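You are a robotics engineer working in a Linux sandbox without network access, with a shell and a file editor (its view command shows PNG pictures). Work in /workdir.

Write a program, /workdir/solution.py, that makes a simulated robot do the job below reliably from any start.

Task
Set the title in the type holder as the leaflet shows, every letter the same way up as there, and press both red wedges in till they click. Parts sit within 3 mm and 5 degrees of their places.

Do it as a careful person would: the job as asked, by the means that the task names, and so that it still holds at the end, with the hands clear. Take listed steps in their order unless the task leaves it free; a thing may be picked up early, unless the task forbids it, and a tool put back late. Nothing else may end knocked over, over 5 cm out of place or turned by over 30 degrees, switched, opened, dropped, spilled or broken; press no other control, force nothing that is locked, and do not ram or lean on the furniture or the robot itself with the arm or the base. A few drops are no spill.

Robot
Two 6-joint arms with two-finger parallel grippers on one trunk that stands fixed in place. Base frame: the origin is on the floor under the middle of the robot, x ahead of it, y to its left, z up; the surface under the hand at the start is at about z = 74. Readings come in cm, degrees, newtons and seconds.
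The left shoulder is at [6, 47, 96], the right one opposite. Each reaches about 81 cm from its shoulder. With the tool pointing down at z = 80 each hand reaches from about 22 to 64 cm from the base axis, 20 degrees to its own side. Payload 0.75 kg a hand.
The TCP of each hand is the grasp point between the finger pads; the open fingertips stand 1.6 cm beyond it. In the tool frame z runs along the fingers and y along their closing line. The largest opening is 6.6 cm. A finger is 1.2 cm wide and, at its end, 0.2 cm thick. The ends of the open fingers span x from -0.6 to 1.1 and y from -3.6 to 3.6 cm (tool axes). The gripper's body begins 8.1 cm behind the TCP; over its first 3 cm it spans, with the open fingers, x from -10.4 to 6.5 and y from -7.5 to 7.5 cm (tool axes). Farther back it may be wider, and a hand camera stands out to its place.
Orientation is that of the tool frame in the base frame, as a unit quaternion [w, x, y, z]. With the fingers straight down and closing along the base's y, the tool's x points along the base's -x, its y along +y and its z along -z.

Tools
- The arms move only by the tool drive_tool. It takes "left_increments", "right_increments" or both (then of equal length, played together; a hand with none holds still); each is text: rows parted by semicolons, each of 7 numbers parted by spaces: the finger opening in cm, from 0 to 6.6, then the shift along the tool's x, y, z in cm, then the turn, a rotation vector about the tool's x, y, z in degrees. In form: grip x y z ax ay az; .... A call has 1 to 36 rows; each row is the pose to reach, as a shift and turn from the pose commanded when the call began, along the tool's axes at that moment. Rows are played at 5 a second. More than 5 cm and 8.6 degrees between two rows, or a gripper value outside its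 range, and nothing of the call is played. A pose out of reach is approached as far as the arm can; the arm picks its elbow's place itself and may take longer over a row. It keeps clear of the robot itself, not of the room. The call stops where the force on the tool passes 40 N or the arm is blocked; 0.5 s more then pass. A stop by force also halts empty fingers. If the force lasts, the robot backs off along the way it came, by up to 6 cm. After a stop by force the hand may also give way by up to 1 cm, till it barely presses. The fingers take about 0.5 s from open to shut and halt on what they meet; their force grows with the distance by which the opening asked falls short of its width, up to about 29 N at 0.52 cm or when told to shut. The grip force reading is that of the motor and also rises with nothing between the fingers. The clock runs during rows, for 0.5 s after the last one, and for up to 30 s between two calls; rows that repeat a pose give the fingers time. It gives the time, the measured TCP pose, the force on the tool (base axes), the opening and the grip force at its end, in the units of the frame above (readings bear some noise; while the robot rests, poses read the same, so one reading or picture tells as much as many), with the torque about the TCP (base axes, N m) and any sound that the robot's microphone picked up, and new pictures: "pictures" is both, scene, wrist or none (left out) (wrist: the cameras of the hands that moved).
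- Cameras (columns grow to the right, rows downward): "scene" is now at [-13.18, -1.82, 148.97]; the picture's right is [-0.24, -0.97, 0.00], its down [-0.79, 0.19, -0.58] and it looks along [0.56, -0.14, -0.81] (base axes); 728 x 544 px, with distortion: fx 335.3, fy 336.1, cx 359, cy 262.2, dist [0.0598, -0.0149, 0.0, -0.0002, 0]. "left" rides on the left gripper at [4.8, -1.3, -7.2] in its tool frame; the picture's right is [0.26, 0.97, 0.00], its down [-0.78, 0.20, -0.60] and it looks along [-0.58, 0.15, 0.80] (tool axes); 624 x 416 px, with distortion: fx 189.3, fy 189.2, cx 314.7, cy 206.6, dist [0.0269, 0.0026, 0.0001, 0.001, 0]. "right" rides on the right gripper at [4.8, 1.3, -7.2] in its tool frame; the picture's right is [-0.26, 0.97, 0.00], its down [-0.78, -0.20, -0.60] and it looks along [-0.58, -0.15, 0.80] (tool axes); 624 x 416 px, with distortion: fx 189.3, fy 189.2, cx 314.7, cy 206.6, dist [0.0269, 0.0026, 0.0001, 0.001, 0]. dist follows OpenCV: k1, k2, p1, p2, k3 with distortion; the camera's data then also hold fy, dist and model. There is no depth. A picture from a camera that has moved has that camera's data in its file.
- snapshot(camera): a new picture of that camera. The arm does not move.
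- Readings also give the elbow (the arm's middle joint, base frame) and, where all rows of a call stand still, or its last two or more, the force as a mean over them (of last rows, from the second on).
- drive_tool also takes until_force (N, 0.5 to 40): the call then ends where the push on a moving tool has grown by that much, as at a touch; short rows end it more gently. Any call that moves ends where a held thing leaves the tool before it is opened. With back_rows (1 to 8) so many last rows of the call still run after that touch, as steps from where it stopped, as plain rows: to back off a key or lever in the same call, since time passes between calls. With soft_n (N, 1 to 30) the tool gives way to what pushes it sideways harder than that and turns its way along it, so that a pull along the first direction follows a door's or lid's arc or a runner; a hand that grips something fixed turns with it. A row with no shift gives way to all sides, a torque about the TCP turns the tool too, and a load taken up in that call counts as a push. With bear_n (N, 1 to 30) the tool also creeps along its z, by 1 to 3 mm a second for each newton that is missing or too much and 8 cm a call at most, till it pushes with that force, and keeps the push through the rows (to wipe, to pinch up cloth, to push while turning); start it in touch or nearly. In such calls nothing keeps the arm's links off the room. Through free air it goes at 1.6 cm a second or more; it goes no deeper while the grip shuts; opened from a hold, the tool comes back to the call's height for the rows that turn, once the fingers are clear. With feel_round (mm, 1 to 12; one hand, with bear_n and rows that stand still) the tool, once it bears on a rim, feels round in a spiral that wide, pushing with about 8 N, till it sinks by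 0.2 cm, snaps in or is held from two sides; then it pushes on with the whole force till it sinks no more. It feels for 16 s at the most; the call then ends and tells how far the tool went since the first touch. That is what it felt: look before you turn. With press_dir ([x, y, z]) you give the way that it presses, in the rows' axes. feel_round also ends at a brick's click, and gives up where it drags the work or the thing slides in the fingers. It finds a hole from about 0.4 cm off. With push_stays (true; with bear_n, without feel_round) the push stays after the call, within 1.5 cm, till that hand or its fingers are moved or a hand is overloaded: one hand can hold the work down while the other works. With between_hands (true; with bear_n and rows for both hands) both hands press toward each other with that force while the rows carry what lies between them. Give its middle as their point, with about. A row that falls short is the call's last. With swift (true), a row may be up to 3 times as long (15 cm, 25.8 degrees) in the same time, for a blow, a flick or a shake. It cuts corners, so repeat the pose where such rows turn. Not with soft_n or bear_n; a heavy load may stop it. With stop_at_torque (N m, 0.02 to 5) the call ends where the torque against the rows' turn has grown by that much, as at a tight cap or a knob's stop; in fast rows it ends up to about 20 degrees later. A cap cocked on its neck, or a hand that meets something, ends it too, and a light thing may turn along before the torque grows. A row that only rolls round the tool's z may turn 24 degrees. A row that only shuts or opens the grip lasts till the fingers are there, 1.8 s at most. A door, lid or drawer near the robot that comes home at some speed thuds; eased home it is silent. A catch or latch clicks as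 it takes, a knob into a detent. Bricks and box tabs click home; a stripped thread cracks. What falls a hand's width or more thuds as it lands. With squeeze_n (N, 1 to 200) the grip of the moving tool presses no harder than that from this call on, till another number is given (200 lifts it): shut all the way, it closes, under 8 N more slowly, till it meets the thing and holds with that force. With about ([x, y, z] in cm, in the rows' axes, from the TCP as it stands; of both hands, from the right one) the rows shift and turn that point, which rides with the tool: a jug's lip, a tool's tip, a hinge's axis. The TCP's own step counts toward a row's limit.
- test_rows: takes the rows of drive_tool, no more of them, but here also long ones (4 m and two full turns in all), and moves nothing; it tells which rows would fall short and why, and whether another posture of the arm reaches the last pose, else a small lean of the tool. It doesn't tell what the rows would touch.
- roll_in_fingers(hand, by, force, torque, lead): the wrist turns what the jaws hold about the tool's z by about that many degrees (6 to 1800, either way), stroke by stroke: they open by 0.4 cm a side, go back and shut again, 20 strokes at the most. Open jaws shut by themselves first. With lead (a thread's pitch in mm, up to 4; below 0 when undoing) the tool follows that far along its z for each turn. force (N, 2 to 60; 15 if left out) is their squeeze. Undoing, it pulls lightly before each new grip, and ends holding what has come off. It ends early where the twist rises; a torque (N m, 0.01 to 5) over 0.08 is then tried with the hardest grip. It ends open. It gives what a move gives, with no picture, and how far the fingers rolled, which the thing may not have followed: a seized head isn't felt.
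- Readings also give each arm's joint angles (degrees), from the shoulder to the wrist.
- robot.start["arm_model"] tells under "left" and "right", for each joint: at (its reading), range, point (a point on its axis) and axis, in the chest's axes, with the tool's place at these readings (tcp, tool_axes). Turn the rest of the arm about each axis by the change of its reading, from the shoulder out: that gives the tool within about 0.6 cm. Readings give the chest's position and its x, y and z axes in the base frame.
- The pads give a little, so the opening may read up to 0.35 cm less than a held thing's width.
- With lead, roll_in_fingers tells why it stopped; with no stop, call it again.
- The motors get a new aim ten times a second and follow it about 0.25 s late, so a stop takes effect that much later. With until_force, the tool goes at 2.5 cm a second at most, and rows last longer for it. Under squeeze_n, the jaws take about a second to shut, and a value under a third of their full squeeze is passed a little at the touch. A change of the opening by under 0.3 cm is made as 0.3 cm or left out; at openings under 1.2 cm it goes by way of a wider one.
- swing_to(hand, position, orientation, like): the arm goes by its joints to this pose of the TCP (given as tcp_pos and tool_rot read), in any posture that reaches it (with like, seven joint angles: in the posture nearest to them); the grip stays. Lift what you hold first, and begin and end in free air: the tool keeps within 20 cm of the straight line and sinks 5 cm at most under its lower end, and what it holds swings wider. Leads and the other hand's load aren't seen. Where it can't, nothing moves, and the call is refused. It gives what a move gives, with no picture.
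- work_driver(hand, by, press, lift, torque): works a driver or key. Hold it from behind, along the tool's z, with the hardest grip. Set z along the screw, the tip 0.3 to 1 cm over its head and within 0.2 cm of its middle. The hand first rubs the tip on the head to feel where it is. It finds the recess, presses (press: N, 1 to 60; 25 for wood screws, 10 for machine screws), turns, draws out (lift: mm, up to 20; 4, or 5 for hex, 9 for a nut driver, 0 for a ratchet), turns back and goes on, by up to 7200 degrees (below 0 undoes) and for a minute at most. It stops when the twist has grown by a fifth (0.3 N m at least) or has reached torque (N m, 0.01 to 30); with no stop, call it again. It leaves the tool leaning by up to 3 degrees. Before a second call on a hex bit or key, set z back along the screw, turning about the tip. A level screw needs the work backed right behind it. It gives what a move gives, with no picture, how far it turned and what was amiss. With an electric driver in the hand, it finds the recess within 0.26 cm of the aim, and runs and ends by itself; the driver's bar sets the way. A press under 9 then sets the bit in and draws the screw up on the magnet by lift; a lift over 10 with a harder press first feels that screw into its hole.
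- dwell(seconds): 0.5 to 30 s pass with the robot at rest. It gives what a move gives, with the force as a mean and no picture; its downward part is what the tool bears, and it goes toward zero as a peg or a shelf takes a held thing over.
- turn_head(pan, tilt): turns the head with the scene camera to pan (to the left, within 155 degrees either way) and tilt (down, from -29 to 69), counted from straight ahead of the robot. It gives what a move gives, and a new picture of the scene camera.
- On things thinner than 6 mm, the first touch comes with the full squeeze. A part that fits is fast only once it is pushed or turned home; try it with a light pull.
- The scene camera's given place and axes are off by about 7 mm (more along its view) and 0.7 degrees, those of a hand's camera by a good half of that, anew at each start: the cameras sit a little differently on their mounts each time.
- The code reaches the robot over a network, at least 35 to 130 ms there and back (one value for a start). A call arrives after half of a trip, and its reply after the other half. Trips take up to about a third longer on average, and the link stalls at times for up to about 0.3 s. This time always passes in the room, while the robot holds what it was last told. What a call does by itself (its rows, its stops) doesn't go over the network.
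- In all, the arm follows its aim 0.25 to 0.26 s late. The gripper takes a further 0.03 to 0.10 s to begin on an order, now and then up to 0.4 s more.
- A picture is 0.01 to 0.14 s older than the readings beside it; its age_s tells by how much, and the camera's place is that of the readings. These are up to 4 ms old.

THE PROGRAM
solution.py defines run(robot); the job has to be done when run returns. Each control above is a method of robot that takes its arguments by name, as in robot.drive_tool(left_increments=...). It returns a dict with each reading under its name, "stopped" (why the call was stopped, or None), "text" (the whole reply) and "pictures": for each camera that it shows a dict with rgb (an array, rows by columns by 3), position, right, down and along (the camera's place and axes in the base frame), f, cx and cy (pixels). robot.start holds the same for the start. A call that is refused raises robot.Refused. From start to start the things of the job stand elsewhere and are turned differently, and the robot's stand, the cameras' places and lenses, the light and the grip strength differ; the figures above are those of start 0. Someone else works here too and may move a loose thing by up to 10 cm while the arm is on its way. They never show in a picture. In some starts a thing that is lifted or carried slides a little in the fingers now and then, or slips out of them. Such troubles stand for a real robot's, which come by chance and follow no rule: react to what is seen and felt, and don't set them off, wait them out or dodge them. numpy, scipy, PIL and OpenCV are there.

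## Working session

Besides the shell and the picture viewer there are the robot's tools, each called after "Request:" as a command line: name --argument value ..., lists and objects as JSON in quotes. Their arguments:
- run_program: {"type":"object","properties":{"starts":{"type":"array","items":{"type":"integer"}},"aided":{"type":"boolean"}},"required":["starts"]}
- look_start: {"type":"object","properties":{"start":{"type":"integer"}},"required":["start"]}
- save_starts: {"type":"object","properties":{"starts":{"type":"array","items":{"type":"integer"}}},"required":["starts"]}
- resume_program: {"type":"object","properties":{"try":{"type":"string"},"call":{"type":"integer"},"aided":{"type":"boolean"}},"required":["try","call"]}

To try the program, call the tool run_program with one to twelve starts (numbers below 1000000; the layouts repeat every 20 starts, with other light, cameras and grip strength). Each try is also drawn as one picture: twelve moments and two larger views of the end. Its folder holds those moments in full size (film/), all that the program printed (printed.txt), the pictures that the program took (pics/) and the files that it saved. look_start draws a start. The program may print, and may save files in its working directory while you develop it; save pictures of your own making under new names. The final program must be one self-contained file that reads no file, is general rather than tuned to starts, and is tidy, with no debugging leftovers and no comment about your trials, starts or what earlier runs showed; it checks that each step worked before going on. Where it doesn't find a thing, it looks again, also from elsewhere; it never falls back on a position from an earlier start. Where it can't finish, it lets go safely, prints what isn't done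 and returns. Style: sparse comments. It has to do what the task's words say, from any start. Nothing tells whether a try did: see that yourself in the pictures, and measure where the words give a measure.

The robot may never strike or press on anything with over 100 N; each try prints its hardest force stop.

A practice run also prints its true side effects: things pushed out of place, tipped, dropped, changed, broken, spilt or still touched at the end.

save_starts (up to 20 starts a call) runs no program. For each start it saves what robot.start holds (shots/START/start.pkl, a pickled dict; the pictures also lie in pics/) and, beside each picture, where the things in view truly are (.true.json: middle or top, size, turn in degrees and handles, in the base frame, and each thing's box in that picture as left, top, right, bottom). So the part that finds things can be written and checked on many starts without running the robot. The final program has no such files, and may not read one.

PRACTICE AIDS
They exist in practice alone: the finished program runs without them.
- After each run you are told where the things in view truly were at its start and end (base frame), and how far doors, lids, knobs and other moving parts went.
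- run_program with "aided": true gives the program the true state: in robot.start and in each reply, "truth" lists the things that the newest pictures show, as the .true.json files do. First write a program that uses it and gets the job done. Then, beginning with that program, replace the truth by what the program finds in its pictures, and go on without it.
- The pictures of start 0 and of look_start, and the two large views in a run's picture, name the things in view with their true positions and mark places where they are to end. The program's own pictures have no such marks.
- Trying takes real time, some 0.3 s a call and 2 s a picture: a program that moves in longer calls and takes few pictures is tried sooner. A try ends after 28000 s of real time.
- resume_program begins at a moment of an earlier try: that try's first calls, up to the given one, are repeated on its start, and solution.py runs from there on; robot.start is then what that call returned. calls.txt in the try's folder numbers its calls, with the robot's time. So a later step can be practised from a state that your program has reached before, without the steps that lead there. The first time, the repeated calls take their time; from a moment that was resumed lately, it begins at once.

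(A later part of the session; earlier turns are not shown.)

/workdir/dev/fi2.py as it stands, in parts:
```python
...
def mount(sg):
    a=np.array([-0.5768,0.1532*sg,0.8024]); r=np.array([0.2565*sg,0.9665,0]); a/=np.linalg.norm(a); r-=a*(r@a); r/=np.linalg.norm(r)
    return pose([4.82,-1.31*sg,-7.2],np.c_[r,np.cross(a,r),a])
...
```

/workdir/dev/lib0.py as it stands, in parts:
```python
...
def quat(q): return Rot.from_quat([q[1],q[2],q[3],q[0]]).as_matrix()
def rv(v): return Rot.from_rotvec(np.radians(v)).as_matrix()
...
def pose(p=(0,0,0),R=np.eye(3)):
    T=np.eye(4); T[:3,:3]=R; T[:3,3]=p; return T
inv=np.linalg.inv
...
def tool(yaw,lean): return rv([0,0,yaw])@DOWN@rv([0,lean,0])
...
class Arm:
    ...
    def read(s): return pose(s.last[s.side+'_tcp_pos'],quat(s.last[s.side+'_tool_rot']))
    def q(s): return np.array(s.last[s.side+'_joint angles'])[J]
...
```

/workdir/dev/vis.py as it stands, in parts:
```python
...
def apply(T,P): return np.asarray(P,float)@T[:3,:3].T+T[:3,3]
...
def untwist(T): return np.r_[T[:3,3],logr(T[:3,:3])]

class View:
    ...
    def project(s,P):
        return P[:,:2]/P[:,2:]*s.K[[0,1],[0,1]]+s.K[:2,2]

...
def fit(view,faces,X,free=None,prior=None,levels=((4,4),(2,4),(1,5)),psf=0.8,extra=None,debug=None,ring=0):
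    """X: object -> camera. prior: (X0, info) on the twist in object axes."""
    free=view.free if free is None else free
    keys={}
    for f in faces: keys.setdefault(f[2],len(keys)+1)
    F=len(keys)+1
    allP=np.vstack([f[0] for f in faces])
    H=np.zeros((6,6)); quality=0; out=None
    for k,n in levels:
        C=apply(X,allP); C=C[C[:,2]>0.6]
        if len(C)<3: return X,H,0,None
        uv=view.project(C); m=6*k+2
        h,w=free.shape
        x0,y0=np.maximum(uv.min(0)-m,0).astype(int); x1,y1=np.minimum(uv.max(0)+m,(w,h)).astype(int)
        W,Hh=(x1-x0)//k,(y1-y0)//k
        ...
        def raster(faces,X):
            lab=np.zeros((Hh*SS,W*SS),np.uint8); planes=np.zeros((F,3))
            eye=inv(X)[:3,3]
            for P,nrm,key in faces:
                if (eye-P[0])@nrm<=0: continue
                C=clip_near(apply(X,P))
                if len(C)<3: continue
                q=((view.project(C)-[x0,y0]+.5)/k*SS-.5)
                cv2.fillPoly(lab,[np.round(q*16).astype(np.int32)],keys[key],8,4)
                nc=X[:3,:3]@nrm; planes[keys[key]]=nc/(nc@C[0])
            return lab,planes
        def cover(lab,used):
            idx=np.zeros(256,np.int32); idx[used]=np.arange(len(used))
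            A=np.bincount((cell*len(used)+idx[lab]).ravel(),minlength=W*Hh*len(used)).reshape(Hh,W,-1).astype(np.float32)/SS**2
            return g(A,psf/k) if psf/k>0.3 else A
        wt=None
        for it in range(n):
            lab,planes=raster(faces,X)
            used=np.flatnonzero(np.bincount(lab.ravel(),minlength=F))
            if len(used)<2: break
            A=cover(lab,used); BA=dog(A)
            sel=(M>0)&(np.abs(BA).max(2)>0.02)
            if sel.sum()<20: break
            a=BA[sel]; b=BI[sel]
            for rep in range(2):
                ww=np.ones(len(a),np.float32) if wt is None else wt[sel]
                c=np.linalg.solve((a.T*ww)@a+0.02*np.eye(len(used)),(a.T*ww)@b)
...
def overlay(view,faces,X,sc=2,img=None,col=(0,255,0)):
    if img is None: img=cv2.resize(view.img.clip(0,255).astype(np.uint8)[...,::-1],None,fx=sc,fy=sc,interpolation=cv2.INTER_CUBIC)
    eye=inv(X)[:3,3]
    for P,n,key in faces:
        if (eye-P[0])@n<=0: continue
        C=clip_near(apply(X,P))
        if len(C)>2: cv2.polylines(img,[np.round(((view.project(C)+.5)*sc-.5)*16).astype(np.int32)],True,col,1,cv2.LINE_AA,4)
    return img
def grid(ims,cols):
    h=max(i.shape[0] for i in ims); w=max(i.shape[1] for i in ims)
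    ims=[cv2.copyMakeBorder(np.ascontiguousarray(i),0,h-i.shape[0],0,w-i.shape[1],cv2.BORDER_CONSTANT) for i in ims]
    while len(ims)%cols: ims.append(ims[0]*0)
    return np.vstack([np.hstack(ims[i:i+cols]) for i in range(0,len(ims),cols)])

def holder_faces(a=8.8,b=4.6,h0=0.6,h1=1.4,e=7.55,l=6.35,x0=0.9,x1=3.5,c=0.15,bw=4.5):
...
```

View /workdir/v/a.png

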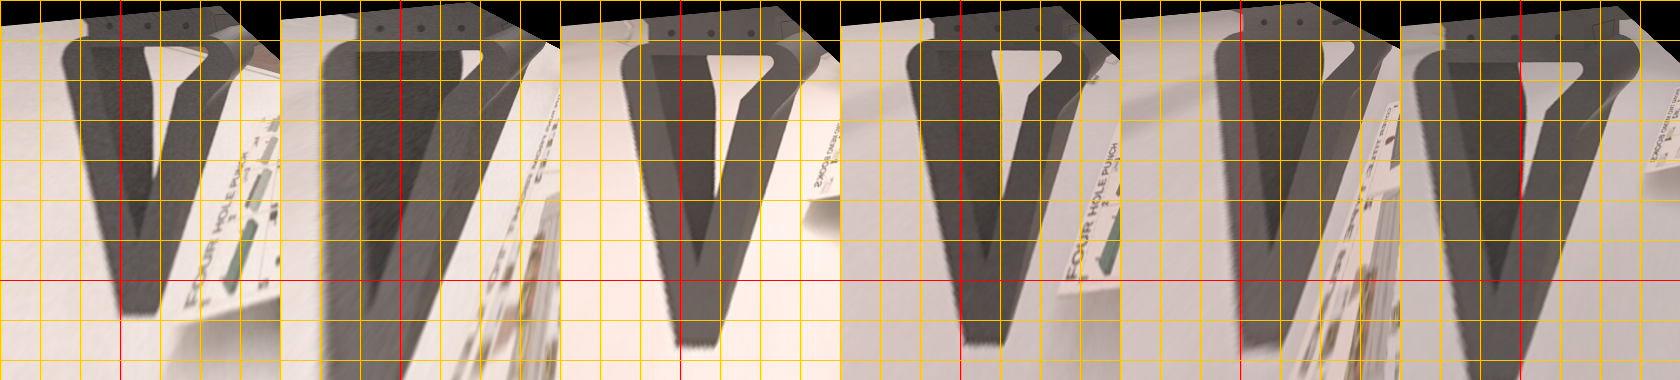

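```bash
cd /workdir; cat > dev/fi3.py <<'E'
import sys; sys.path.insert(0,'dev')
from lib0 import *; from vis import *; from fi2 import mount
from scipy.optimize import least_squares
from scipy import ndimage as ndi, sparse
names='xa xb t xl zl xr zr ur ul cx cz cr uk xbase u0 ub'.split()
p0=np.array([-0.15,0.8,0.2,-1.45,-5.4,2.3,-4.3,2.0,2.0,2.3,-5.5,0.9,2.3,-0.7,0.0,2.3])
def hulls(p):
    xa,xb,t,xl,zl,xr,zr,ur,ul,cx,cz,cr,uk,xbase,u0,ub=p
    A=[(xa,u0,1.6),(xb,u0,1.6),(xa,t,1.6),(xb,t,1.6),(xl,u0,zl),(xr,u0,zr),(xr,ur,zr),(xl,ul,zl)]
    B=[(cx+cr*np.cos(a),u,cz+cr*np.sin(a)) for a in np.radians([80,55,30,5,-20,-45,-70]) for u in (0,uk)]+[(x,u,z) for x,z in ((xbase,-5.4),(xbase,-8),(2.5,-8)) for u in (0,ub)]
    return np.array(A),np.array(B)
def sd(poly,q):
    e=np.roll(poly,-1,0)-poly; n=np.c_[e[:,1],-e[:,0]]/np.linalg.norm(e,axis=1)[:,None].clip(1e-9)
    return (q@n.T-(poly*n).sum(1)).max(1)
def proj(v,C,H,gap,sg):
    P=apply(inv(C),np.c_[H[:,0],sg*(gap/2+H[:,1]),H[:,2]]); P[:,2]=P[:,2].clip(.3); uv=v.project(P)
    return uv[cv2.convexHull(uv.astype(np.float32),returnPoints=False)[:,0]]
data=[]; cams=[]
for st in (0,5,3,8,9,12):
    L=[l for l in pickle.load(open(f'runs/004_start{st}/log.pkl','rb')) if l['tag']=='fingers']
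    for s in ('right','left'):
        cams.append((st,s))
        for l in [l for l in L if l['side']==s][0:5:2]:
            v=View(l['reply']['pictures'][s]); g=v.img.mean(2)
            bg=np.median(g[300:380,300:320]); fg=np.median(g[330:380,60:150] if s=='right' else g[330:380,480:560])
            lab,n=ndi.label(g<(bg+fg)/2); pts=[]
            for k in range(1,n+1):
                m=lab==k
                if m[395].any() and m.sum()>5000:
                    c=max(cv2.findContours(m.astype(np.uint8),cv2.RETR_EXTERNAL,cv2.CHAIN_APPROX_NONE)[0],key=len)[:,0].astype(float)
                    gs=cv2.GaussianBlur(g,(0,0),1); gx,gy=cv2.Sobel(gs,-1,1,0),cv2.Sobel(gs,-1,0,1)
                    ci=c.astype(int); nn=np.c_[gx[ci[:,1],ci[:,0]],gy[ci[:,1],ci[:,0]]]; nn/=np.linalg.norm(nn,axis=1)[:,None]+1e-9
                    t=np.arange(-3,3.1,.25); q=c[:,None]+t[:,None]*nn[:,None]
                    pr=ndi.map_coordinates(g,[q[...,1],q[...,0]],order=1,mode='nearest'); a,b=pr[:,:2].mean(1),pr[:,-2:].mean(1)
                    off=3.125-((pr-a[:,None])/(b-a+1e-6)[:,None]).sum(1)*.25
                    ok=(b>0.85*bg)&(c[:,1]<390)&(c[:,0]>60)&(c[:,0]<570)&(np.abs(off)<1.5)
                    pts.append((c+off[:,None]*nn)[ok])
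            pts=np.vstack(pts); keep=(np.arange(len(pts))%6==0)|((np.abs(pts[:,0]-312)<90)&(pts[:,1]<235))
            data.append((len(cams)-1,v,l['reply'][s+'_finger_gap'],pts[keep]))
def res(x):
    p=x[:len(p0)]; c=x[len(p0):].reshape(-1,6); Hs=hulls(p); out=[]
    for ci,v,gap,pts in data:
        C=mount(1 if cams[ci][1]=='left' else -1); C=pose(C[:3,3]+c[ci,:3],rv(c[ci,3:])@C[:3,:3])
        out.append(np.min([sd(proj(v,C,H,gap,sg),pts) for H in Hs for sg in (-1,1)],0))
    return np.concatenate(out+[(c/[.3,.3,.3,.3,.3,.3]).ravel()*2,(p-p0)*2])
n=len(p0)+6*len(cams); S=sparse.lil_matrix((len(res(np.r_[p0,np.zeros(6*len(cams))])),n)); i=0
for ci,v,gap,pts in data:
    S[i:i+len(pts),:len(p0)]=1; S[i:i+len(pts),len(p0)+6*ci:len(p0)+6*ci+6]=1; i+=len(pts)
for k in range(6*len(cams)): S[i+k,len(p0)+k]=1
for k in range(len(p0)): S[i+6*len(cams)+k,k]=1
x=np.r_[p0,np.zeros(6*len(cams))]
for fs in (8,2,.6): x=least_squares(res,x,jac_sparsity=S,loss='soft_l1' if fs>5 else 'cauchy',f_scale=fs,max_nfev=25,x_scale='jac').x
print(dict(zip(names,x[:len(p0)].round(2).tolist()))); c=x[len(p0):].reshape(-1,6)
for k,cc in zip(cams,c): print(k,cc.round(2))
print(np.percentile(np.abs(res(x)),[50,75,90]))
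pickle.dump((x[:len(p0)],dict(zip(cams,c))),open('dev/fing.pkl','wb'))
ims=[]
for ci,v,gap,pts in (data[6],data[8],data[21],data[23]):
    C=mount(1 if cams[ci][1]=='left' else -1); C=pose(C[:3,3]+c[ci,:3],rv(c[ci,3:])@C[:3,:3]); im=v.img.clip(0,255).astype(np.uint8)[...,::-1].copy()
    for H in hulls(x[:len(p0)]):
        for sg in (-1,1): cv2.polylines(im,[np.round(proj(v,C,H,gap,sg)*16).astype(np.int32)],True,(0,255,0),1,cv2.LINE_AA,4)
    ims.append(im[130:])
cv2.imwrite('v/a.png',grid(ims,2))
E
time python3 dev/fi3.py
```

```text
{'xa': -0.17, 'xb': 0.84, 't': 0.19, 'xl': -1.15, 'zl': -5.62, 'xr': 2.28, 'zr': -4.27, 'ur': 2.14, 'ul': 2.0, 'cx': 2.29, 'cz': -5.44, 'cr': 0.89, 'uk': 2.0, 'xbase': -0.56, 'u0': 0.02, 'ub': 0.0}
(0, 'right') [-0.14 -0.03 -0.16 -1.79 -0.75 -0.4 ]
(0, 'left') [-0.21  0.1   0.09  0.17 -0.58  0.18]
(5, 'right') [ 0.22  0.04 -0.03 -1.61  0.91 -0.95]
(5, 'left') [ 0.07  0.04 -0.14  0.26  0.1   0.57]
(3, 'right') [-0.1  -0.21 -0.32  0.68 -1.01  0.97]
(3, 'left') [-0.03  0.19 -0.04 -0.56 -0.24 -0.62]
(8, 'right') [-0.11 -0.09 -0.03 -0.48 -0.64 -0.25]
(8, 'left') [ 0.36  0.34  0.02 -0.23  0.96 -0.62]
(9, 'right') [ 0.04 -0.06  0.26 -0.85  0.13  0.02]
(9, 'left') [-0.16  0.11 -0.33  0.79 -1.12  0.08]
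(12, 'right') [ 0.35  0.    0.18 -1.14  1.57 -0.38]
(12, 'left') [-0.11  0.12 -0.35  0.5  -0.8  -0.14]
[0.61172893 1.75010168 5.13494847]
real	0m21.482s
user	0m27.655s
sys	0m0.208s
```

View /workdir/v/a.png

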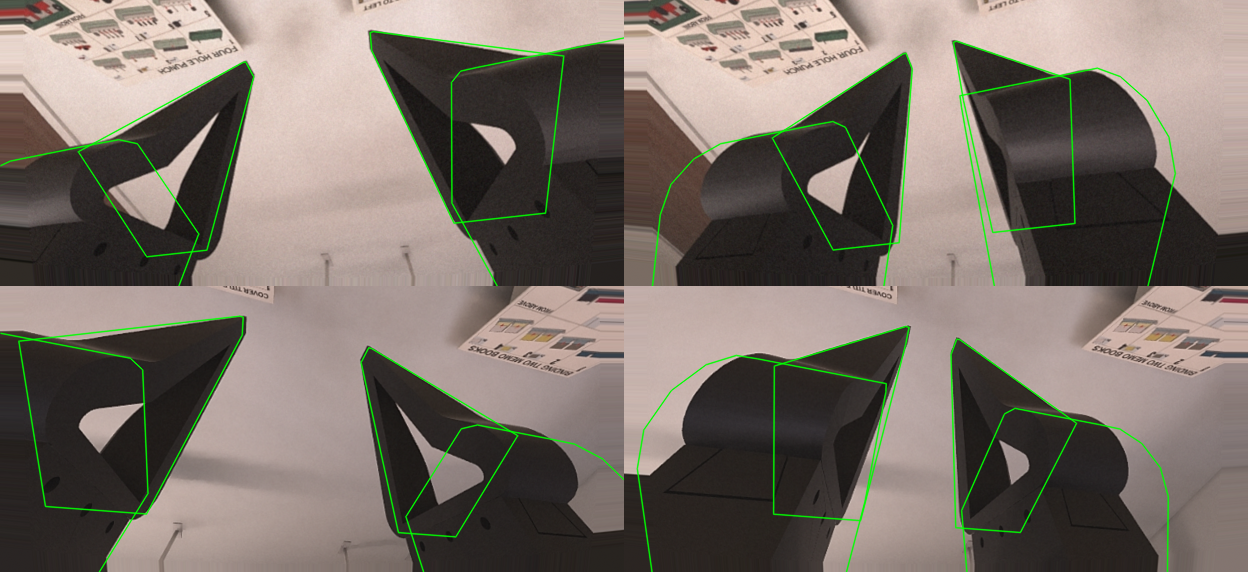

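```bash
cd /workdir; python3 - <<'E'
s=open('dev/fi3.py').read()
a=s.index("names="); b=s.index("def sd(")
s=s[:a]+'''names='xa xb t xl xr ur cx cz cr uk xbase u0 uh xk ub zb xm um uh2'.split()
p0=np.array([-0.15,0.8,0.2,-1.45,2.3,2.0,2.3,-5.5,0.9,2.0,-0.7,0.0,0.0,2.5,2.0,-6.0,1.5,1.1,0.0])
def hulls(p):
    xa,xb,t,xl,xr,ur,cx,cz,cr,uk,xbase,u0,uh,xk,ub,zb,xm,um,uh2=p
    A=[(xa,u0,1.6),(xb,u0,1.6),(xa,t,1.6),(xb,t,1.6),(xl,uh,-5.4),(xl+.1,uh,-5.8),(xl+.4,uh,-6.),(xr,uh2,-4.3),(xr,ur,-4.3),(xl,1.5,-5.4),(xm,um,-1.5)]
    B=[(cx+cr*np.cos(a),u,cz+cr*np.sin(a)) for a in np.radians([80,55,30,5,-20,-45,-70,180]) for u in (uh2,uk)]
    C=[(x,u,z) for x,z in ((xbase,-5.4),(xbase,-8),(xk,-8),(xk,zb)) for u in (uh,ub)]
    return np.array(A),np.array(B),np.array(C)
'''+s[b:]
s=s.replace("for fs in (8,2,.6): x=least_squares(res,x,jac_sparsity=S,loss='soft_l1' if fs>5 else 'cauchy',f_scale=fs,max_nfev=25,x_scale='jac').x",
'''Sd=S.toarray()>0
for fs in [8]*5+[3]*5+[1]*8+[.5]*8:
    r=res(x); Jm=np.zeros((len(r),n))
    for k in range(len(p0)):
        d=np.zeros(n); d[k]=.01; Jm[:,k]=(res(x+d)-res(x-d))/.02
    for k in range(6):
        d=np.zeros(n); d[len(p0)+k::6]=.005; dr=(res(x+d)-res(x-d))/.01
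        for c in range(len(p0)+k,n,6): Jm[:,c]=dr*Sd[:,c]
    w=1/(1+(r/fs)**2); w[-n:]=1
    H=(Jm.T*w)@Jm; x=x-np.linalg.solve(H+np.eye(n)*5,(Jm.T*w)@r)''')
open('dev/fi3.py','w').write(s)
E
time python3 dev/fi3.py
```

```text
{'xa': -0.17, 'xb': 0.81, 't': 0.19, 'xl': -2.69, 'xr': 2.02, 'ur': 2.75, 'cx': 1.67, 'cz': -5.01, 'cr': 1.07, 'uk': 2.65, 'xbase': -1.75, 'u0': 0.01, 'uh': 0.72, 'xk': 4.45, 'ub': 0.73, 'zb': -7.23, 'xm': 1.5, 'um': 1.1, 'uh2': 1.86}
(0, 'right') [-0.3   0.28 -0.21 -0.31  0.19  0.21]
(0, 'left') [-0.27  0.01 -0.   -0.26 -0.17  0.23]
(5, 'right') [ 0.37  0.38 -0.11 -0.29 -0.18 -0.02]
(5, 'left') [ 0.09 -0.08 -0.28 -0.18  0.04  0.51]
(3, 'right') [-0.12 -0.35 -0.6  -0.05 -0.41  0.19]
(3, 'left') [-0.06  0.28 -0.15 -0.21  0.06  0.06]
(8, 'right') [-0.21  0.03 -0.1   0.1  -0.02 -0.18]
(8, 'left') [ 0.63  0.32 -0.32 -0.21 -0.02 -0.14]
(9, 'right') [ 0.05  0.11  0.26  0.01 -0.11  0.22]
(9, 'left') [-0.32 -0.04 -0.5   0.17 -0.01 -0.04]
(12, 'right') [ 0.53  0.24  0.18 -0.05  0.17  0.05]
(12, 'left') [-0.22  0.03 -0.52  0.14  0.05 -0.12]
[0.13967881 0.26707906 0.54899707]
real	0m28.942s
user	0m31.296s
sys	0m0.171s
```

View /workdir/v/a.png

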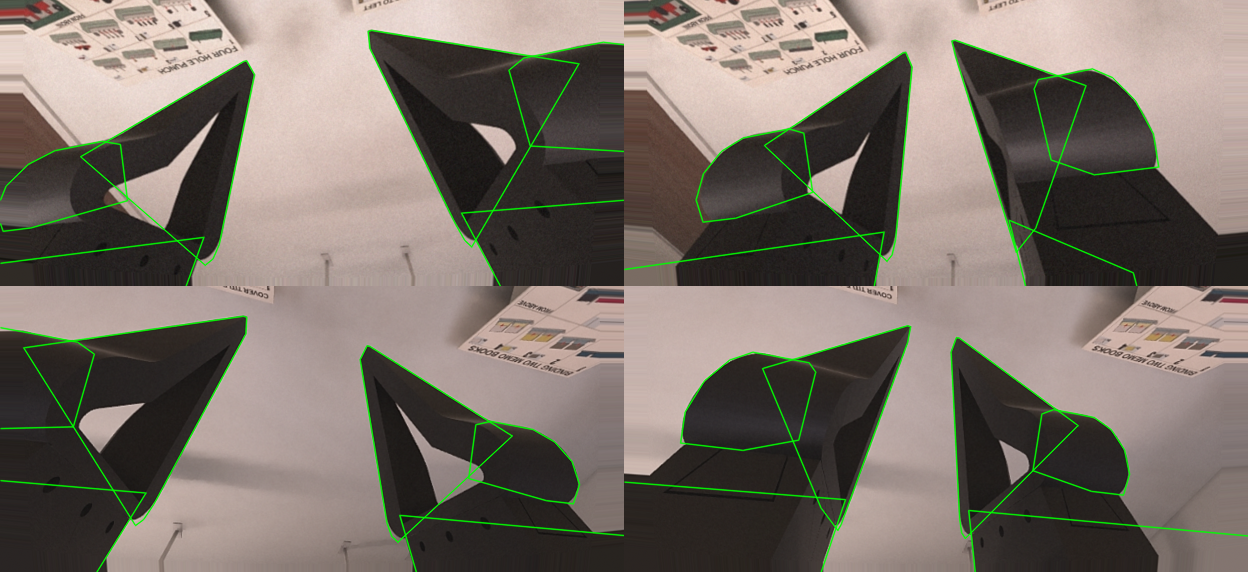

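```bash
cd /workdir
cat >> dev/vis.py <<'E'

def mount(sg):
    a=np.array([-0.5768,0.1532*sg,0.8024]); r=np.array([0.2565*sg,0.9665,0]); a/=np.linalg.norm(a); r-=a*(r@a); r/=np.linalg.norm(r)
    return pose([4.82,-1.31*sg,-7.2],np.c_[r,np.cross(a,r),a])
BLADE=np.array([(-.17,.01,1.6),(.81,.01,1.6),(-.17,.19,1.6),(.81,.19,1.6),(-2.69,.72,-5.4),(-2.59,.72,-5.8),(-2.29,.72,-6),(2.02,1.86,-4.3),(2.02,2.75,-4.3),(-2.69,1.5,-5.4)])
KNUCKLE=np.array([(1.67+1.07*np.cos(a),u,-5.01+1.07*np.sin(a)) for a in np.radians([80,55,30,5,-20,-45,-70,180]) for u in (1.86,2.65)])
ROOT=np.array([(x,u,z) for x,u0 in ((-1.8,.7),(2.2,1.3)) for u in (u0,3.2) for z in (-5.6,-8)])
def outline(view,X,P):
    C=apply(X,P); C[:,2]=C[:,2].clip(.3); uv=view.project(C)
    return uv[cv2.convexHull(uv.astype(np.float32),returnPoints=False)[:,0]]
def hide(view,free,X,P,margin=2):
    q=np.round(outline(view,X,P).clip(-9000,9000)).astype(np.int32)
    cv2.fillPoly(free,[q],0); cv2.polylines(free,[q],True,0,2*margin+1)
def finger(P,gap,sg): return np.c_[P[:,0],sg*(gap/2+P[:,1]),P[:,2]]
def hide_fingers(view,C,gap):
    for sg in (-1,1):
        hide(view,view.free,inv(C),finger(BLADE,gap,sg),2)
        hide(view,view.free,inv(C),finger(np.vstack([KNUCKLE,ROOT,BLADE[4:]]),gap,sg),3)
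import pickle
_F=pickle.load(open('/workdir/dev/fing.pkl','rb'))[1]
def load(run,st,tags):
    out=[]
    for l in pickle.load(open(f'/workdir/runs/{run}_start{st}/log.pkl','rb')):
        r=l['reply']; s=l['side']
        if l['tag'] in tags and r.get('pictures'):
            v=View(r['pictures'][s]); c=_F[(st,s)]; C=mount(1 if s=='left' else -1); C=pose(C[:3,3]+c[:3],rv(c[3:])@C[:3,:3])
            v.C=C; v.M=pose(r[s+'_tcp_pos'],quat(r[s+'_tool_rot'])); v.T=v.M@C; v.side=s; v.l=l; v.q=np.array(r[s+'_joint angles'])[[0,1,3,4,5,6]]
            v.gap=r[s+'_finger_gap']; hide_fingers(v,C,v.gap); out.append(v)
    return out
E
cat > dev/ho1.py <<'E'
import sys; sys.path.insert(0,'dev')
from lib0 import *; from vis import *
V=load('003',0,('holder',)); HF=holder_faces(); ims=[]
W=pose([48.7,-3.3,74])
for v in V:
    t=time.time(); X0=inv(v.T)@W
    X,H,q,_=fit(v,HF,X0,prior=(X0,np.diag([1,1,1,.1,.1,.1])),levels=((8,5),(4,6),(2,5),(1,5)))
    print(v.side,untwist(inv(W)@v.T@X).round(2),round(q,2),round(time.time()-t,2))
    im=overlay(v,HF,X0,1,col=(255,0,0)) if 0 else None
    im=overlay(v,HF,X,1,im); im[v.free==0]//=2; ims.append(im[:330,130:500])
cv2.imwrite('v/a.png',grid(ims,5))
E
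python3 dev/ho1.py
```

```text
right [ 0.76 -0.57  1.19  3.86 -0.04 -2.43] 0.36 0.27
right [ 0.65 -0.61  0.78  5.33 -0.48 -2.39] 0.34 0.3
right [ 0.2   0.26 -0.17  2.05  0.34 -2.54] 0.3 0.35
right [ 0.46 -0.32  0.23  0.38 -2.35 -1.94] 0.36 0.46
right [ 0.26 -0.63  0.33  5.44  0.43 -2.11] 0.28 0.42
right [ 0.26  0.24  0.63 -2.19  1.08 -3.25] 0.38 0.33
right [ 0.61 -0.07  0.49  0.24  0.08 -2.86] 0.33 0.39
right [ 0.16 -0.69  0.74  3.97  0.49 -1.57] 0.32 0.36
right [-0.18 -0.34  0.65  3.8  -4.14 -0.18] 0.41 0.18
right [-0.15 -0.35  0.42  2.8   4.35 -0.91] 0.37 0.23
left [ 0.73 -0.66 -0.41  1.02  2.73  2.32] 0.23 0.21
left [ 0.51 -0.54  0.27 -2.1  -0.09  2.06] 0.23 0.3
left [ 0.42 -0.68 -0.24 -0.03 -5.25  2.07] 0.21 0.26
left [  0.29   0.24   0.57   1.76 -11.04   2.09] 0.1 0.35
left [ 0.15  0.08  0.71 -0.24 -1.81  2.14] 0.19 0.44
left [ 0.43  0.35  0.53 10.14 -3.79  2.03] 0.18 0.33
left [ 0.8  -0.62  0.28 -0.7  -1.44  1.34] 0.17 0.31
left [ 0.09  0.26  1.01 -1.29 -0.55  1.5 ] 0.17 0.45
left [-0.79 -0.12  0.38  0.15  0.69  2.06] 0.12 0.21
left [-2.16  0.04  1.94 -2.18  4.75  0.53] 0.48 0.25
```

View /workdir/v/a.png

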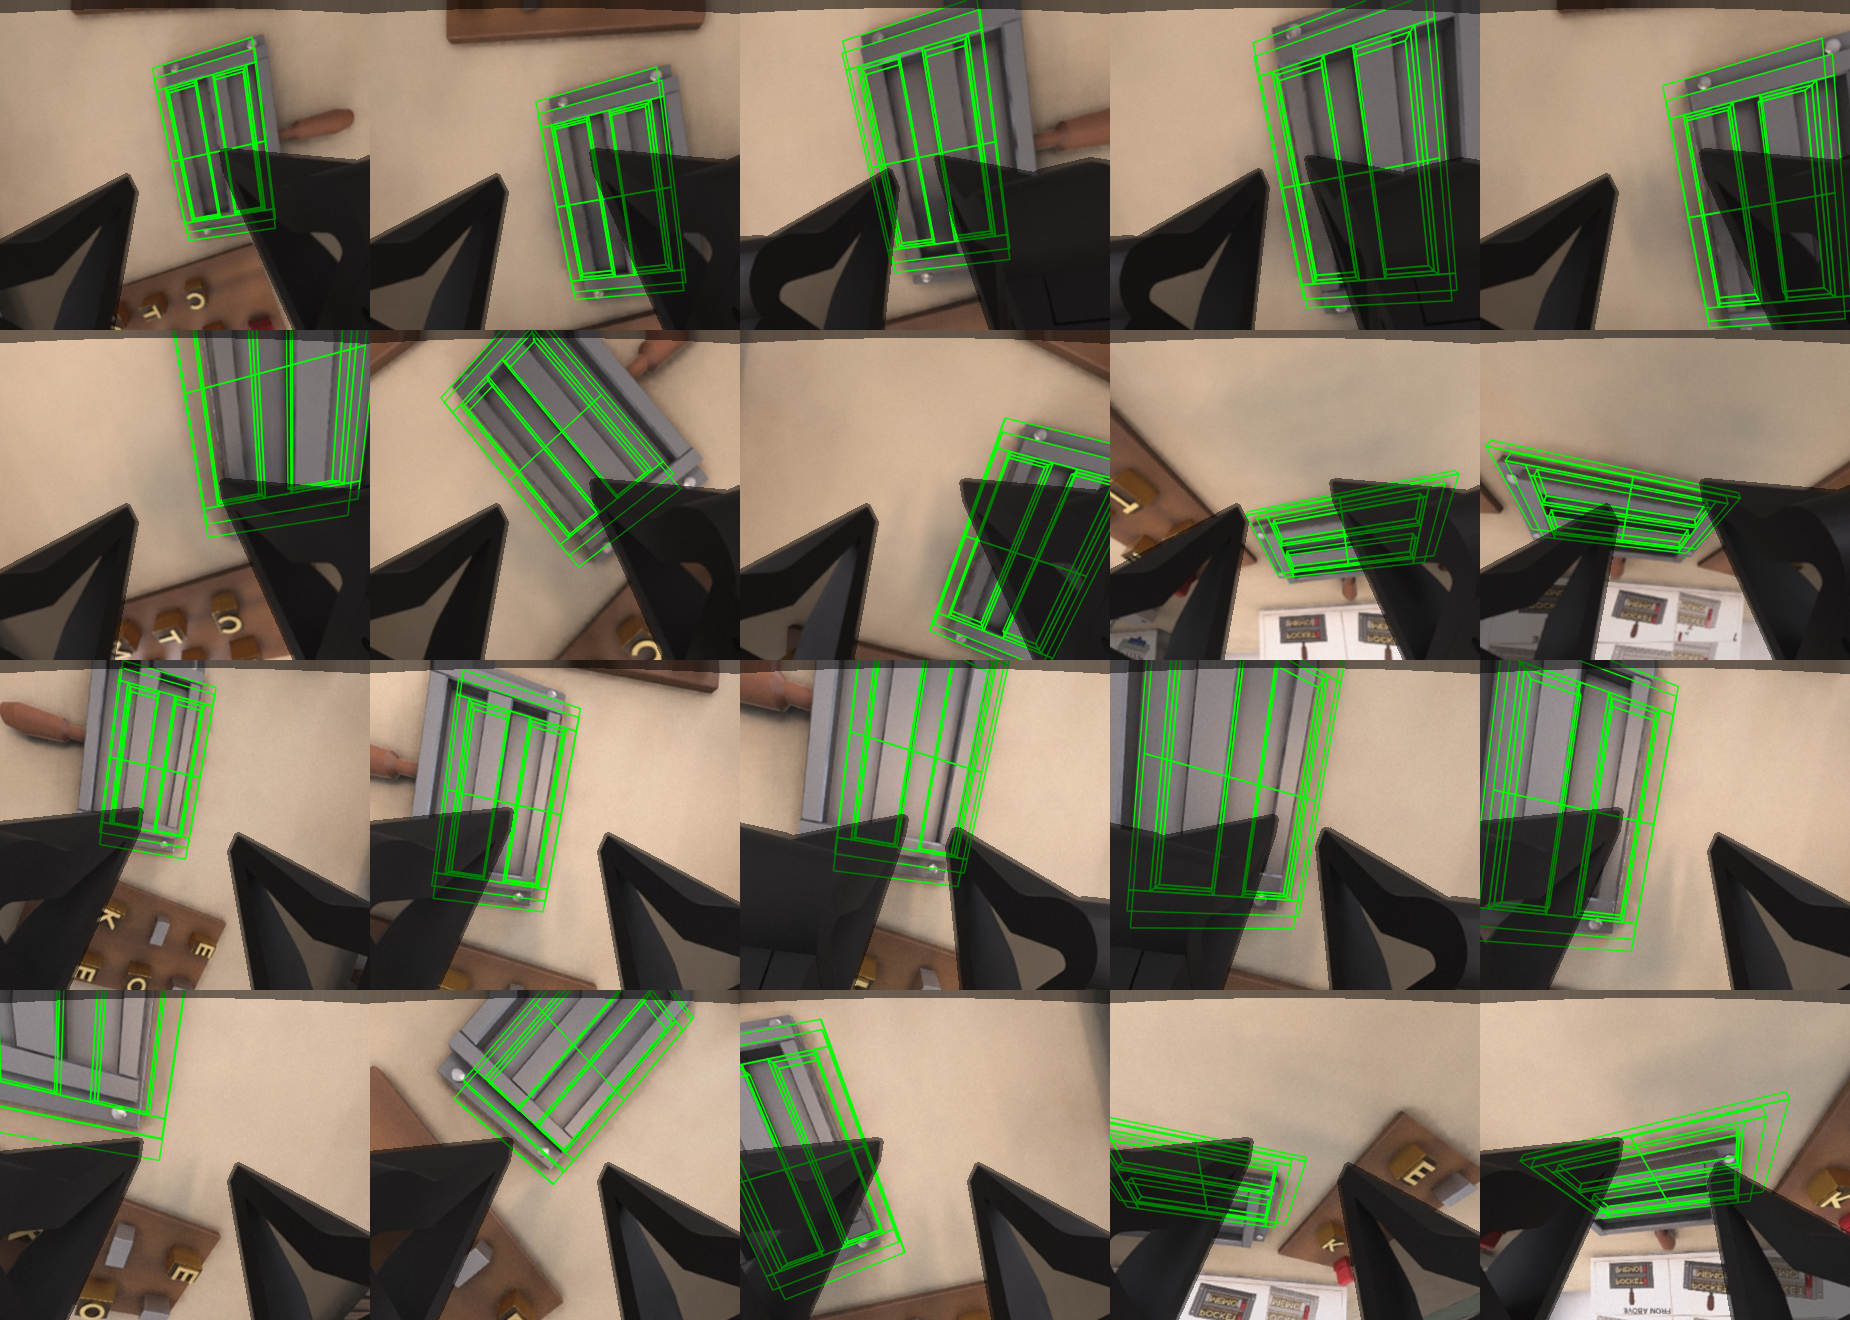

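```bash
cd /workdir; cat >> dev/vis.py <<'E'

def ortho(view,X,half,res):
    """Picture of the plane z=0 of frame X (frame -> camera); rows run along x, columns along y."""
    x,y=np.meshgrid(np.arange(-half[0],half[0]+1e-6,res),np.arange(-half[1],half[1]+1e-6,res),indexing='ij')
    C=apply(X,np.c_[x.ravel(),y.ravel(),0*x.ravel()]); front=C[:,2]>0.5; C[~front,2]=1
    uv=view.project(C).reshape(*x.shape,2).astype(np.float32)
    ok=cv2.remap(view.free,uv[...,0],uv[...,1],cv2.INTER_NEAREST)*front.reshape(x.shape)
    return cv2.remap(view.img,uv[...,0],uv[...,1],cv2.INTER_LINEAR),ok.astype(np.float32)
def warmth(img): return np.log((img[...,0].clip(0)+8)/(img[...,2].clip(0)+8))
def seek_holder(view,X,reach=4,turns=(-6,-3,0,3,6),res=0.2):
    best=(-1,None)
    x,y=np.meshgrid(np.arange(-6,6.01,res),np.arange(-10.4,10.41,res),indexing='ij')
    d=np.maximum(np.abs(x)-4.7,np.abs(y)-8.9)
    inner=(d<0).astype(np.float32); outer=((d>0)&(d<1.3)).astype(np.float32)
    for a in turns:
        Y=X@pose((0,0,1.0),rv([0,0,a]))
        img,ok=ortho(view,Y,(6+reach,10.4+reach),res)
        w=warmth(img); cut=np.percentile(w[ok>0],[8,60]) if ok.sum()>200 else (0,1)
        grey=np.clip((cut.mean()-w)/(np.ptp(cut)/4+1e-3),-1,1)*ok
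        c=lambda a,t:cv2.matchTemplate(a.astype(np.float32),t,cv2.TM_CCORR)
        sc=c(grey,inner)/(c(ok,inner)+200)-c(grey,outer)/(c(ok,outer)+100)
        i,j=np.unravel_index(sc.argmax(),sc.shape)
        if sc[i,j]>best[0]: best=(sc[i,j],Y@pose((i*res-reach,j*res-reach,-1.0)))
    return best
def tied(faces): return [(P,n,0) for P,n,k in faces]
E
python3 - <<'E'
s=open('/workdir/dev/vis.py').read()
s=s.replace("""cv2.fillPoly(lab,[np.round(q*16).astype(np.int32)],keys[key],8,4)
                nc=X[:3,:3]@nrm; planes[keys[key]]=nc/(nc@C[0])""","""cv2.fillPoly(lab,[np.round(q*16).astype(np.int32)],i+1,8,4)
                nc=X[:3,:3]@nrm; planes[i+1]=nc/(nc@C[0])""")
s=s.replace("for P,nrm,key in faces:\n                if (eye","for i,(P,nrm,key) in enumerate(faces):\n                if (eye")
s=s.replace("planes=np.zeros((F,3))","planes=np.zeros((len(faces)+1,3))")
s=s.replace("    F=len(keys)+1\n","    F=len(keys)+1; paint=np.array([0]+[keys[f[2]] for f in faces])\n")
s=s.replace("idx=np.zeros(256,np.int32); idx[used]=np.arange(len(used))","idx=np.zeros(256,np.int32); idx[used]=np.arange(len(used)); idx=idx[paint]")
s=s.replace("used=np.flatnonzero(np.bincount(lab.ravel(),minlength=F))","used=np.unique(paint[np.bincount(lab.ravel(),minlength=len(paint))>0])")
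open('/workdir/dev/vis.py','w').write(s)
E
cat > dev/ho1.py <<'E'
import sys; sys.path.insert(0,'dev')
from lib0 import *; from vis import *
V=load('003',0,('holder',))+load('003',5,('holder',)); 
keys='a b h0 h1 e l x0 x1 c bw'.split(); p=np.array([8.9,4.7,.6,1.4,7.55,6.35,.95,3.55,.15,4.6])
W=pose([49.5,-3.3,74])
HF=holder_faces(*p)
for v in V:
    X0=inv(v.T)@W
    sc,X=seek_holder(v,X0)
    v.X,H,q,_=fit(v,tied(HF),X,prior=(X,np.diag([1,1,1,.1,.1,.1])),levels=((4,6),(2,5)))
    v.X,H,v.ql,_=fit(v,HF,v.X,levels=((2,5),(1,5)))
for it in range(5):
    HF=holder_faces(*p); A=np.eye(len(p))*3; g=np.zeros(len(p))
    ex=[(holder_faces(*(p+.04*np.eye(len(p))[k])),holder_faces(*(p-.04*np.eye(len(p))[k])),.08) for k in range(len(p))]
    for v in V:
        v.X,H,v.ql,(Hf,gf)=fit(v,HF,v.X,levels=((1,4),),extra=ex)
        if v.ql<0.6: continue
        K=Hf[6:,:6]@inv(Hf[:6,:6]+np.eye(6)*.01); A+=Hf[6:,6:]-K@Hf[:6,6:]; g+=gf[6:]-K@gf[:6]
    A[0,0]+=1e5; p=p+np.linalg.solve(A,g); print(dict(zip(keys,p.round(3).tolist())),np.round([v.ql for v in V],1))
for v in V: print(v.side,untwist(inv(W)@v.T@v.X).round(2),round(v.ql,2))
pickle.dump((p,[v.X for v in V]),open('dev/hold.pkl','wb'))
ims=[]
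for v in (V[3],V[13]):
    d=[]; fit(v,holder_faces(*p),v.X,levels=((1,1),),debug=d); ims+=[d[0].clip(0,255).astype(np.uint8)[...,::-1]]+[(128+x*5).clip(0,255).astype(np.uint8)[...,::-1] for x in d[1:]]
cv2.imwrite('v/a.png',cv2.resize(grid(ims,4),None,fx=1.3,fy=1.3))
E
time python3 dev/ho1.py
```

```text
{'a': 8.901, 'b': 4.722, 'h0': 0.564, 'h1': 1.419, 'e': 7.514, 'l': 6.34, 'x0': 0.928, 'x1': 3.555, 'c': 0.125, 'bw': 4.579} [0.5 0.3 0.5 0.4 0.2 0.5 0.6 0.5 0.5 0.3 0.5 0.4 0.8 0.5 0.4 0.2 0.5 0.3 0.3 0.4 0.4 0.5 0.4 0.4 0.4 0.4 0.5 0.5 0.2 0.2 0.3 0.5 0.7 0.6 0.5 0.2 0.4 0.4 0.3 0.1]
{'a': 8.902, 'b': 4.736, 'h0': 0.523, 'h1': 1.441, 'e': 7.488, 'l': 6.33, 'x0': 0.918, 'x1': 3.557, 'c': 0.118, 'bw': 4.571} [0.5 0.3 0.6 0.5 0.2 0.6 0.7 0.5 0.5 0.3 0.5 0.4 0.8 0.5 0.4 0.2 0.5 0.4 0.3 0.4 0.4 0.5 0.4 0.5 0.4 0.4 0.5 0.5 0.3 0.2 0.3 0.5 0.7 0.6 0.5 0.2 0.4 0.4 0.3 0.2]
{'a': 8.903, 'b': 4.741, 'h0': 0.498, 'h1': 1.472, 'e': 7.449, 'l': 6.305, 'x0': 0.909, 'x1': 3.55, 'c': 0.116, 'bw': 4.558} [0.5 0.3 0.6 0.5 0.3 0.7 0.8 0.5 0.5 0.3 0.5 0.4 0.8 0.5 0.3 0.2 0.4 0.4 0.3 0.4 0.5 0.5 0.4 0.5 0.4 0.4 0.6 0.5 0.4 0.2 0.3 0.5 0.7 0.7 0.4 0.1 0.4 0.4 0.3 0.4]
{'a': 8.905, 'b': 4.736, 'h0': 0.489, 'h1': 1.485, 'e': 7.441, 'l': 6.295, 'x0': 0.906, 'x1': 3.543, 'c': 0.114, 'bw': 4.547} [0.5 0.3 0.5 0.5 0.2 0.7 0.8 0.5 0.5 0.4 0.5 0.4 0.8 0.4 0.2 0.1 0.5 0.4 0.3 0.3 0.5 0.5 0.4 0.6 0.4 0.5 0.7 0.5 0.5 0.3 0.3 0.5 0.8 0.7 0.4 0.2 0.5 0.4 0.3 0.5]
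{'a': 8.906, 'b': 4.734, 'h0': 0.512, 'h1': 1.519, 'e': 7.429, 'l': 6.286, 'x0': 0.904, 'x1': 3.537, 'c': 0.111, 'bw': 4.536} [0.5 0.3 0.5 0.5 0.2 0.7 0.8 0.5 0.6 0.4 0.5 0.4 0.8 0.4 0.3 0.1 0.6 0.4 0.3 0.3 0.4 0.5 0.4 0.6 0.5 0.5 0.7 0.5 0.6 0.3 0.4 0.6 0.8 0.7 0.4 0.2 0.5 0.4 0.3 0.5]
right [ 1.04 -0.37  0.86  2.74  0.51 -2.  ] 0.53
right [ 1.08 -1.37  0.87 -2.    2.4  -1.83] 0.32
right [ 1.13 -0.44  0.7   1.47  1.2  -2.26] 0.53
right [ 0.94  0.13 -0.49  2.03  4.54 -1.94] 0.47
right [ 0.57 -0.03  0.52 -4.64  1.93 -1.83] 0.23
right [ 0.81 -3.43  1.09  1.74  2.75 -1.96] 0.69
right [ 1.3  -0.76  0.89  1.45  1.49 -2.49] 0.76
right [ 1.   -0.63  0.8   1.5   0.91 -2.08] 0.54
right [ 3.75 -2.31 -3.25  5.05 -9.98  1.05] 0.55
right [-0.34 -0.34  0.47  2.58  1.92 -1.62] 0.36
left [ 1.76 -1.16  0.39 -0.05 -4.2   2.48] 0.54
left [ 1.34 -0.97  0.51  1.22 -3.65  2.54] 0.41
left [ 1.26 -1.19  0.6  -0.33 -2.94  2.18] 0.79
left [ 1.05  2.44  0.47 -0.46 -1.34  1.88] 0.42
left [ 0.85 -0.61  0.05 -0.36  4.66  2.16] 0.31
left [ 0.7  -1.07  0.34  5.46  3.98  1.55] 0.08
left [ 1.21 -1.21  1.23  0.4  -2.11  1.47] 0.56
left [ 1.65 -2.2  -1.39 -3.38 -0.39  1.12] 0.39
left [ 0.78 -1.59  0.94 -2.69 -3.77  1.3 ] 0.31
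left [ 1.85 -1.62 -0.13 -4.98 -7.14 -2.38] 0.3
right [ 0.97 -0.99  0.08 -0.85 -0.64  3.17] 0.45
right [ 1.12 -0.71  0.17 -1.16  0.99  3.56] 0.52
right [ 1.07 -1.07  0.49 -1.37 -1.43  3.18] 0.41
right [ 1.03 -0.67  0.13 -1.22 -0.39  3.21] 0.6
right [ 1.06 -0.48  0.06 -1.56 -0.14  3.24] 0.47
right [ 1.05 -4.1   0.18 -1.64  0.55  3.27] 0.52
right [ 0.7  -0.71  0.01 -1.71 -0.39  3.03] 0.66
right [ 1.04 -0.53  0.34 -0.75 -0.41  3.24] 0.48
right [ 0.23 -0.94  0.29 -6.21  6.3  -0.81] 0.59
right [ 0.39 -0.96  0.25 -2.8  -0.01  2.3 ] 0.26
left [ 0.89  0.28  0.82  6.27 -0.6   3.33] 0.36
left [ 0.64 -0.31 -0.16  2.76  1.7   2.33] 0.57
left [ 0.94 -0.43 -0.44  2.79  0.35  2.7 ] 0.75
left [ 0.86 -0.41 -0.24  2.28  0.95  2.54] 0.73
left [ 0.53 -0.19 -0.01  2.54  2.5   2.42] 0.41
left [ 0.58 -0.16  1.2   1.69  4.25  2.38] 0.17
left [ 0.79 -0.8  -0.01 -0.22  3.6   1.77] 0.5
left [ 0.51  0.35  0.06  6.49 -0.21  3.28] 0.42
left [ 1.09  0.3   0.51  0.87 -1.78  3.84] 0.28
left [ 2.5  -0.83  0.95 -2.31 -1.81 -1.2 ] 0.49
real	1m45.979s
user	2m43.655s
sys	0m1.423s
```

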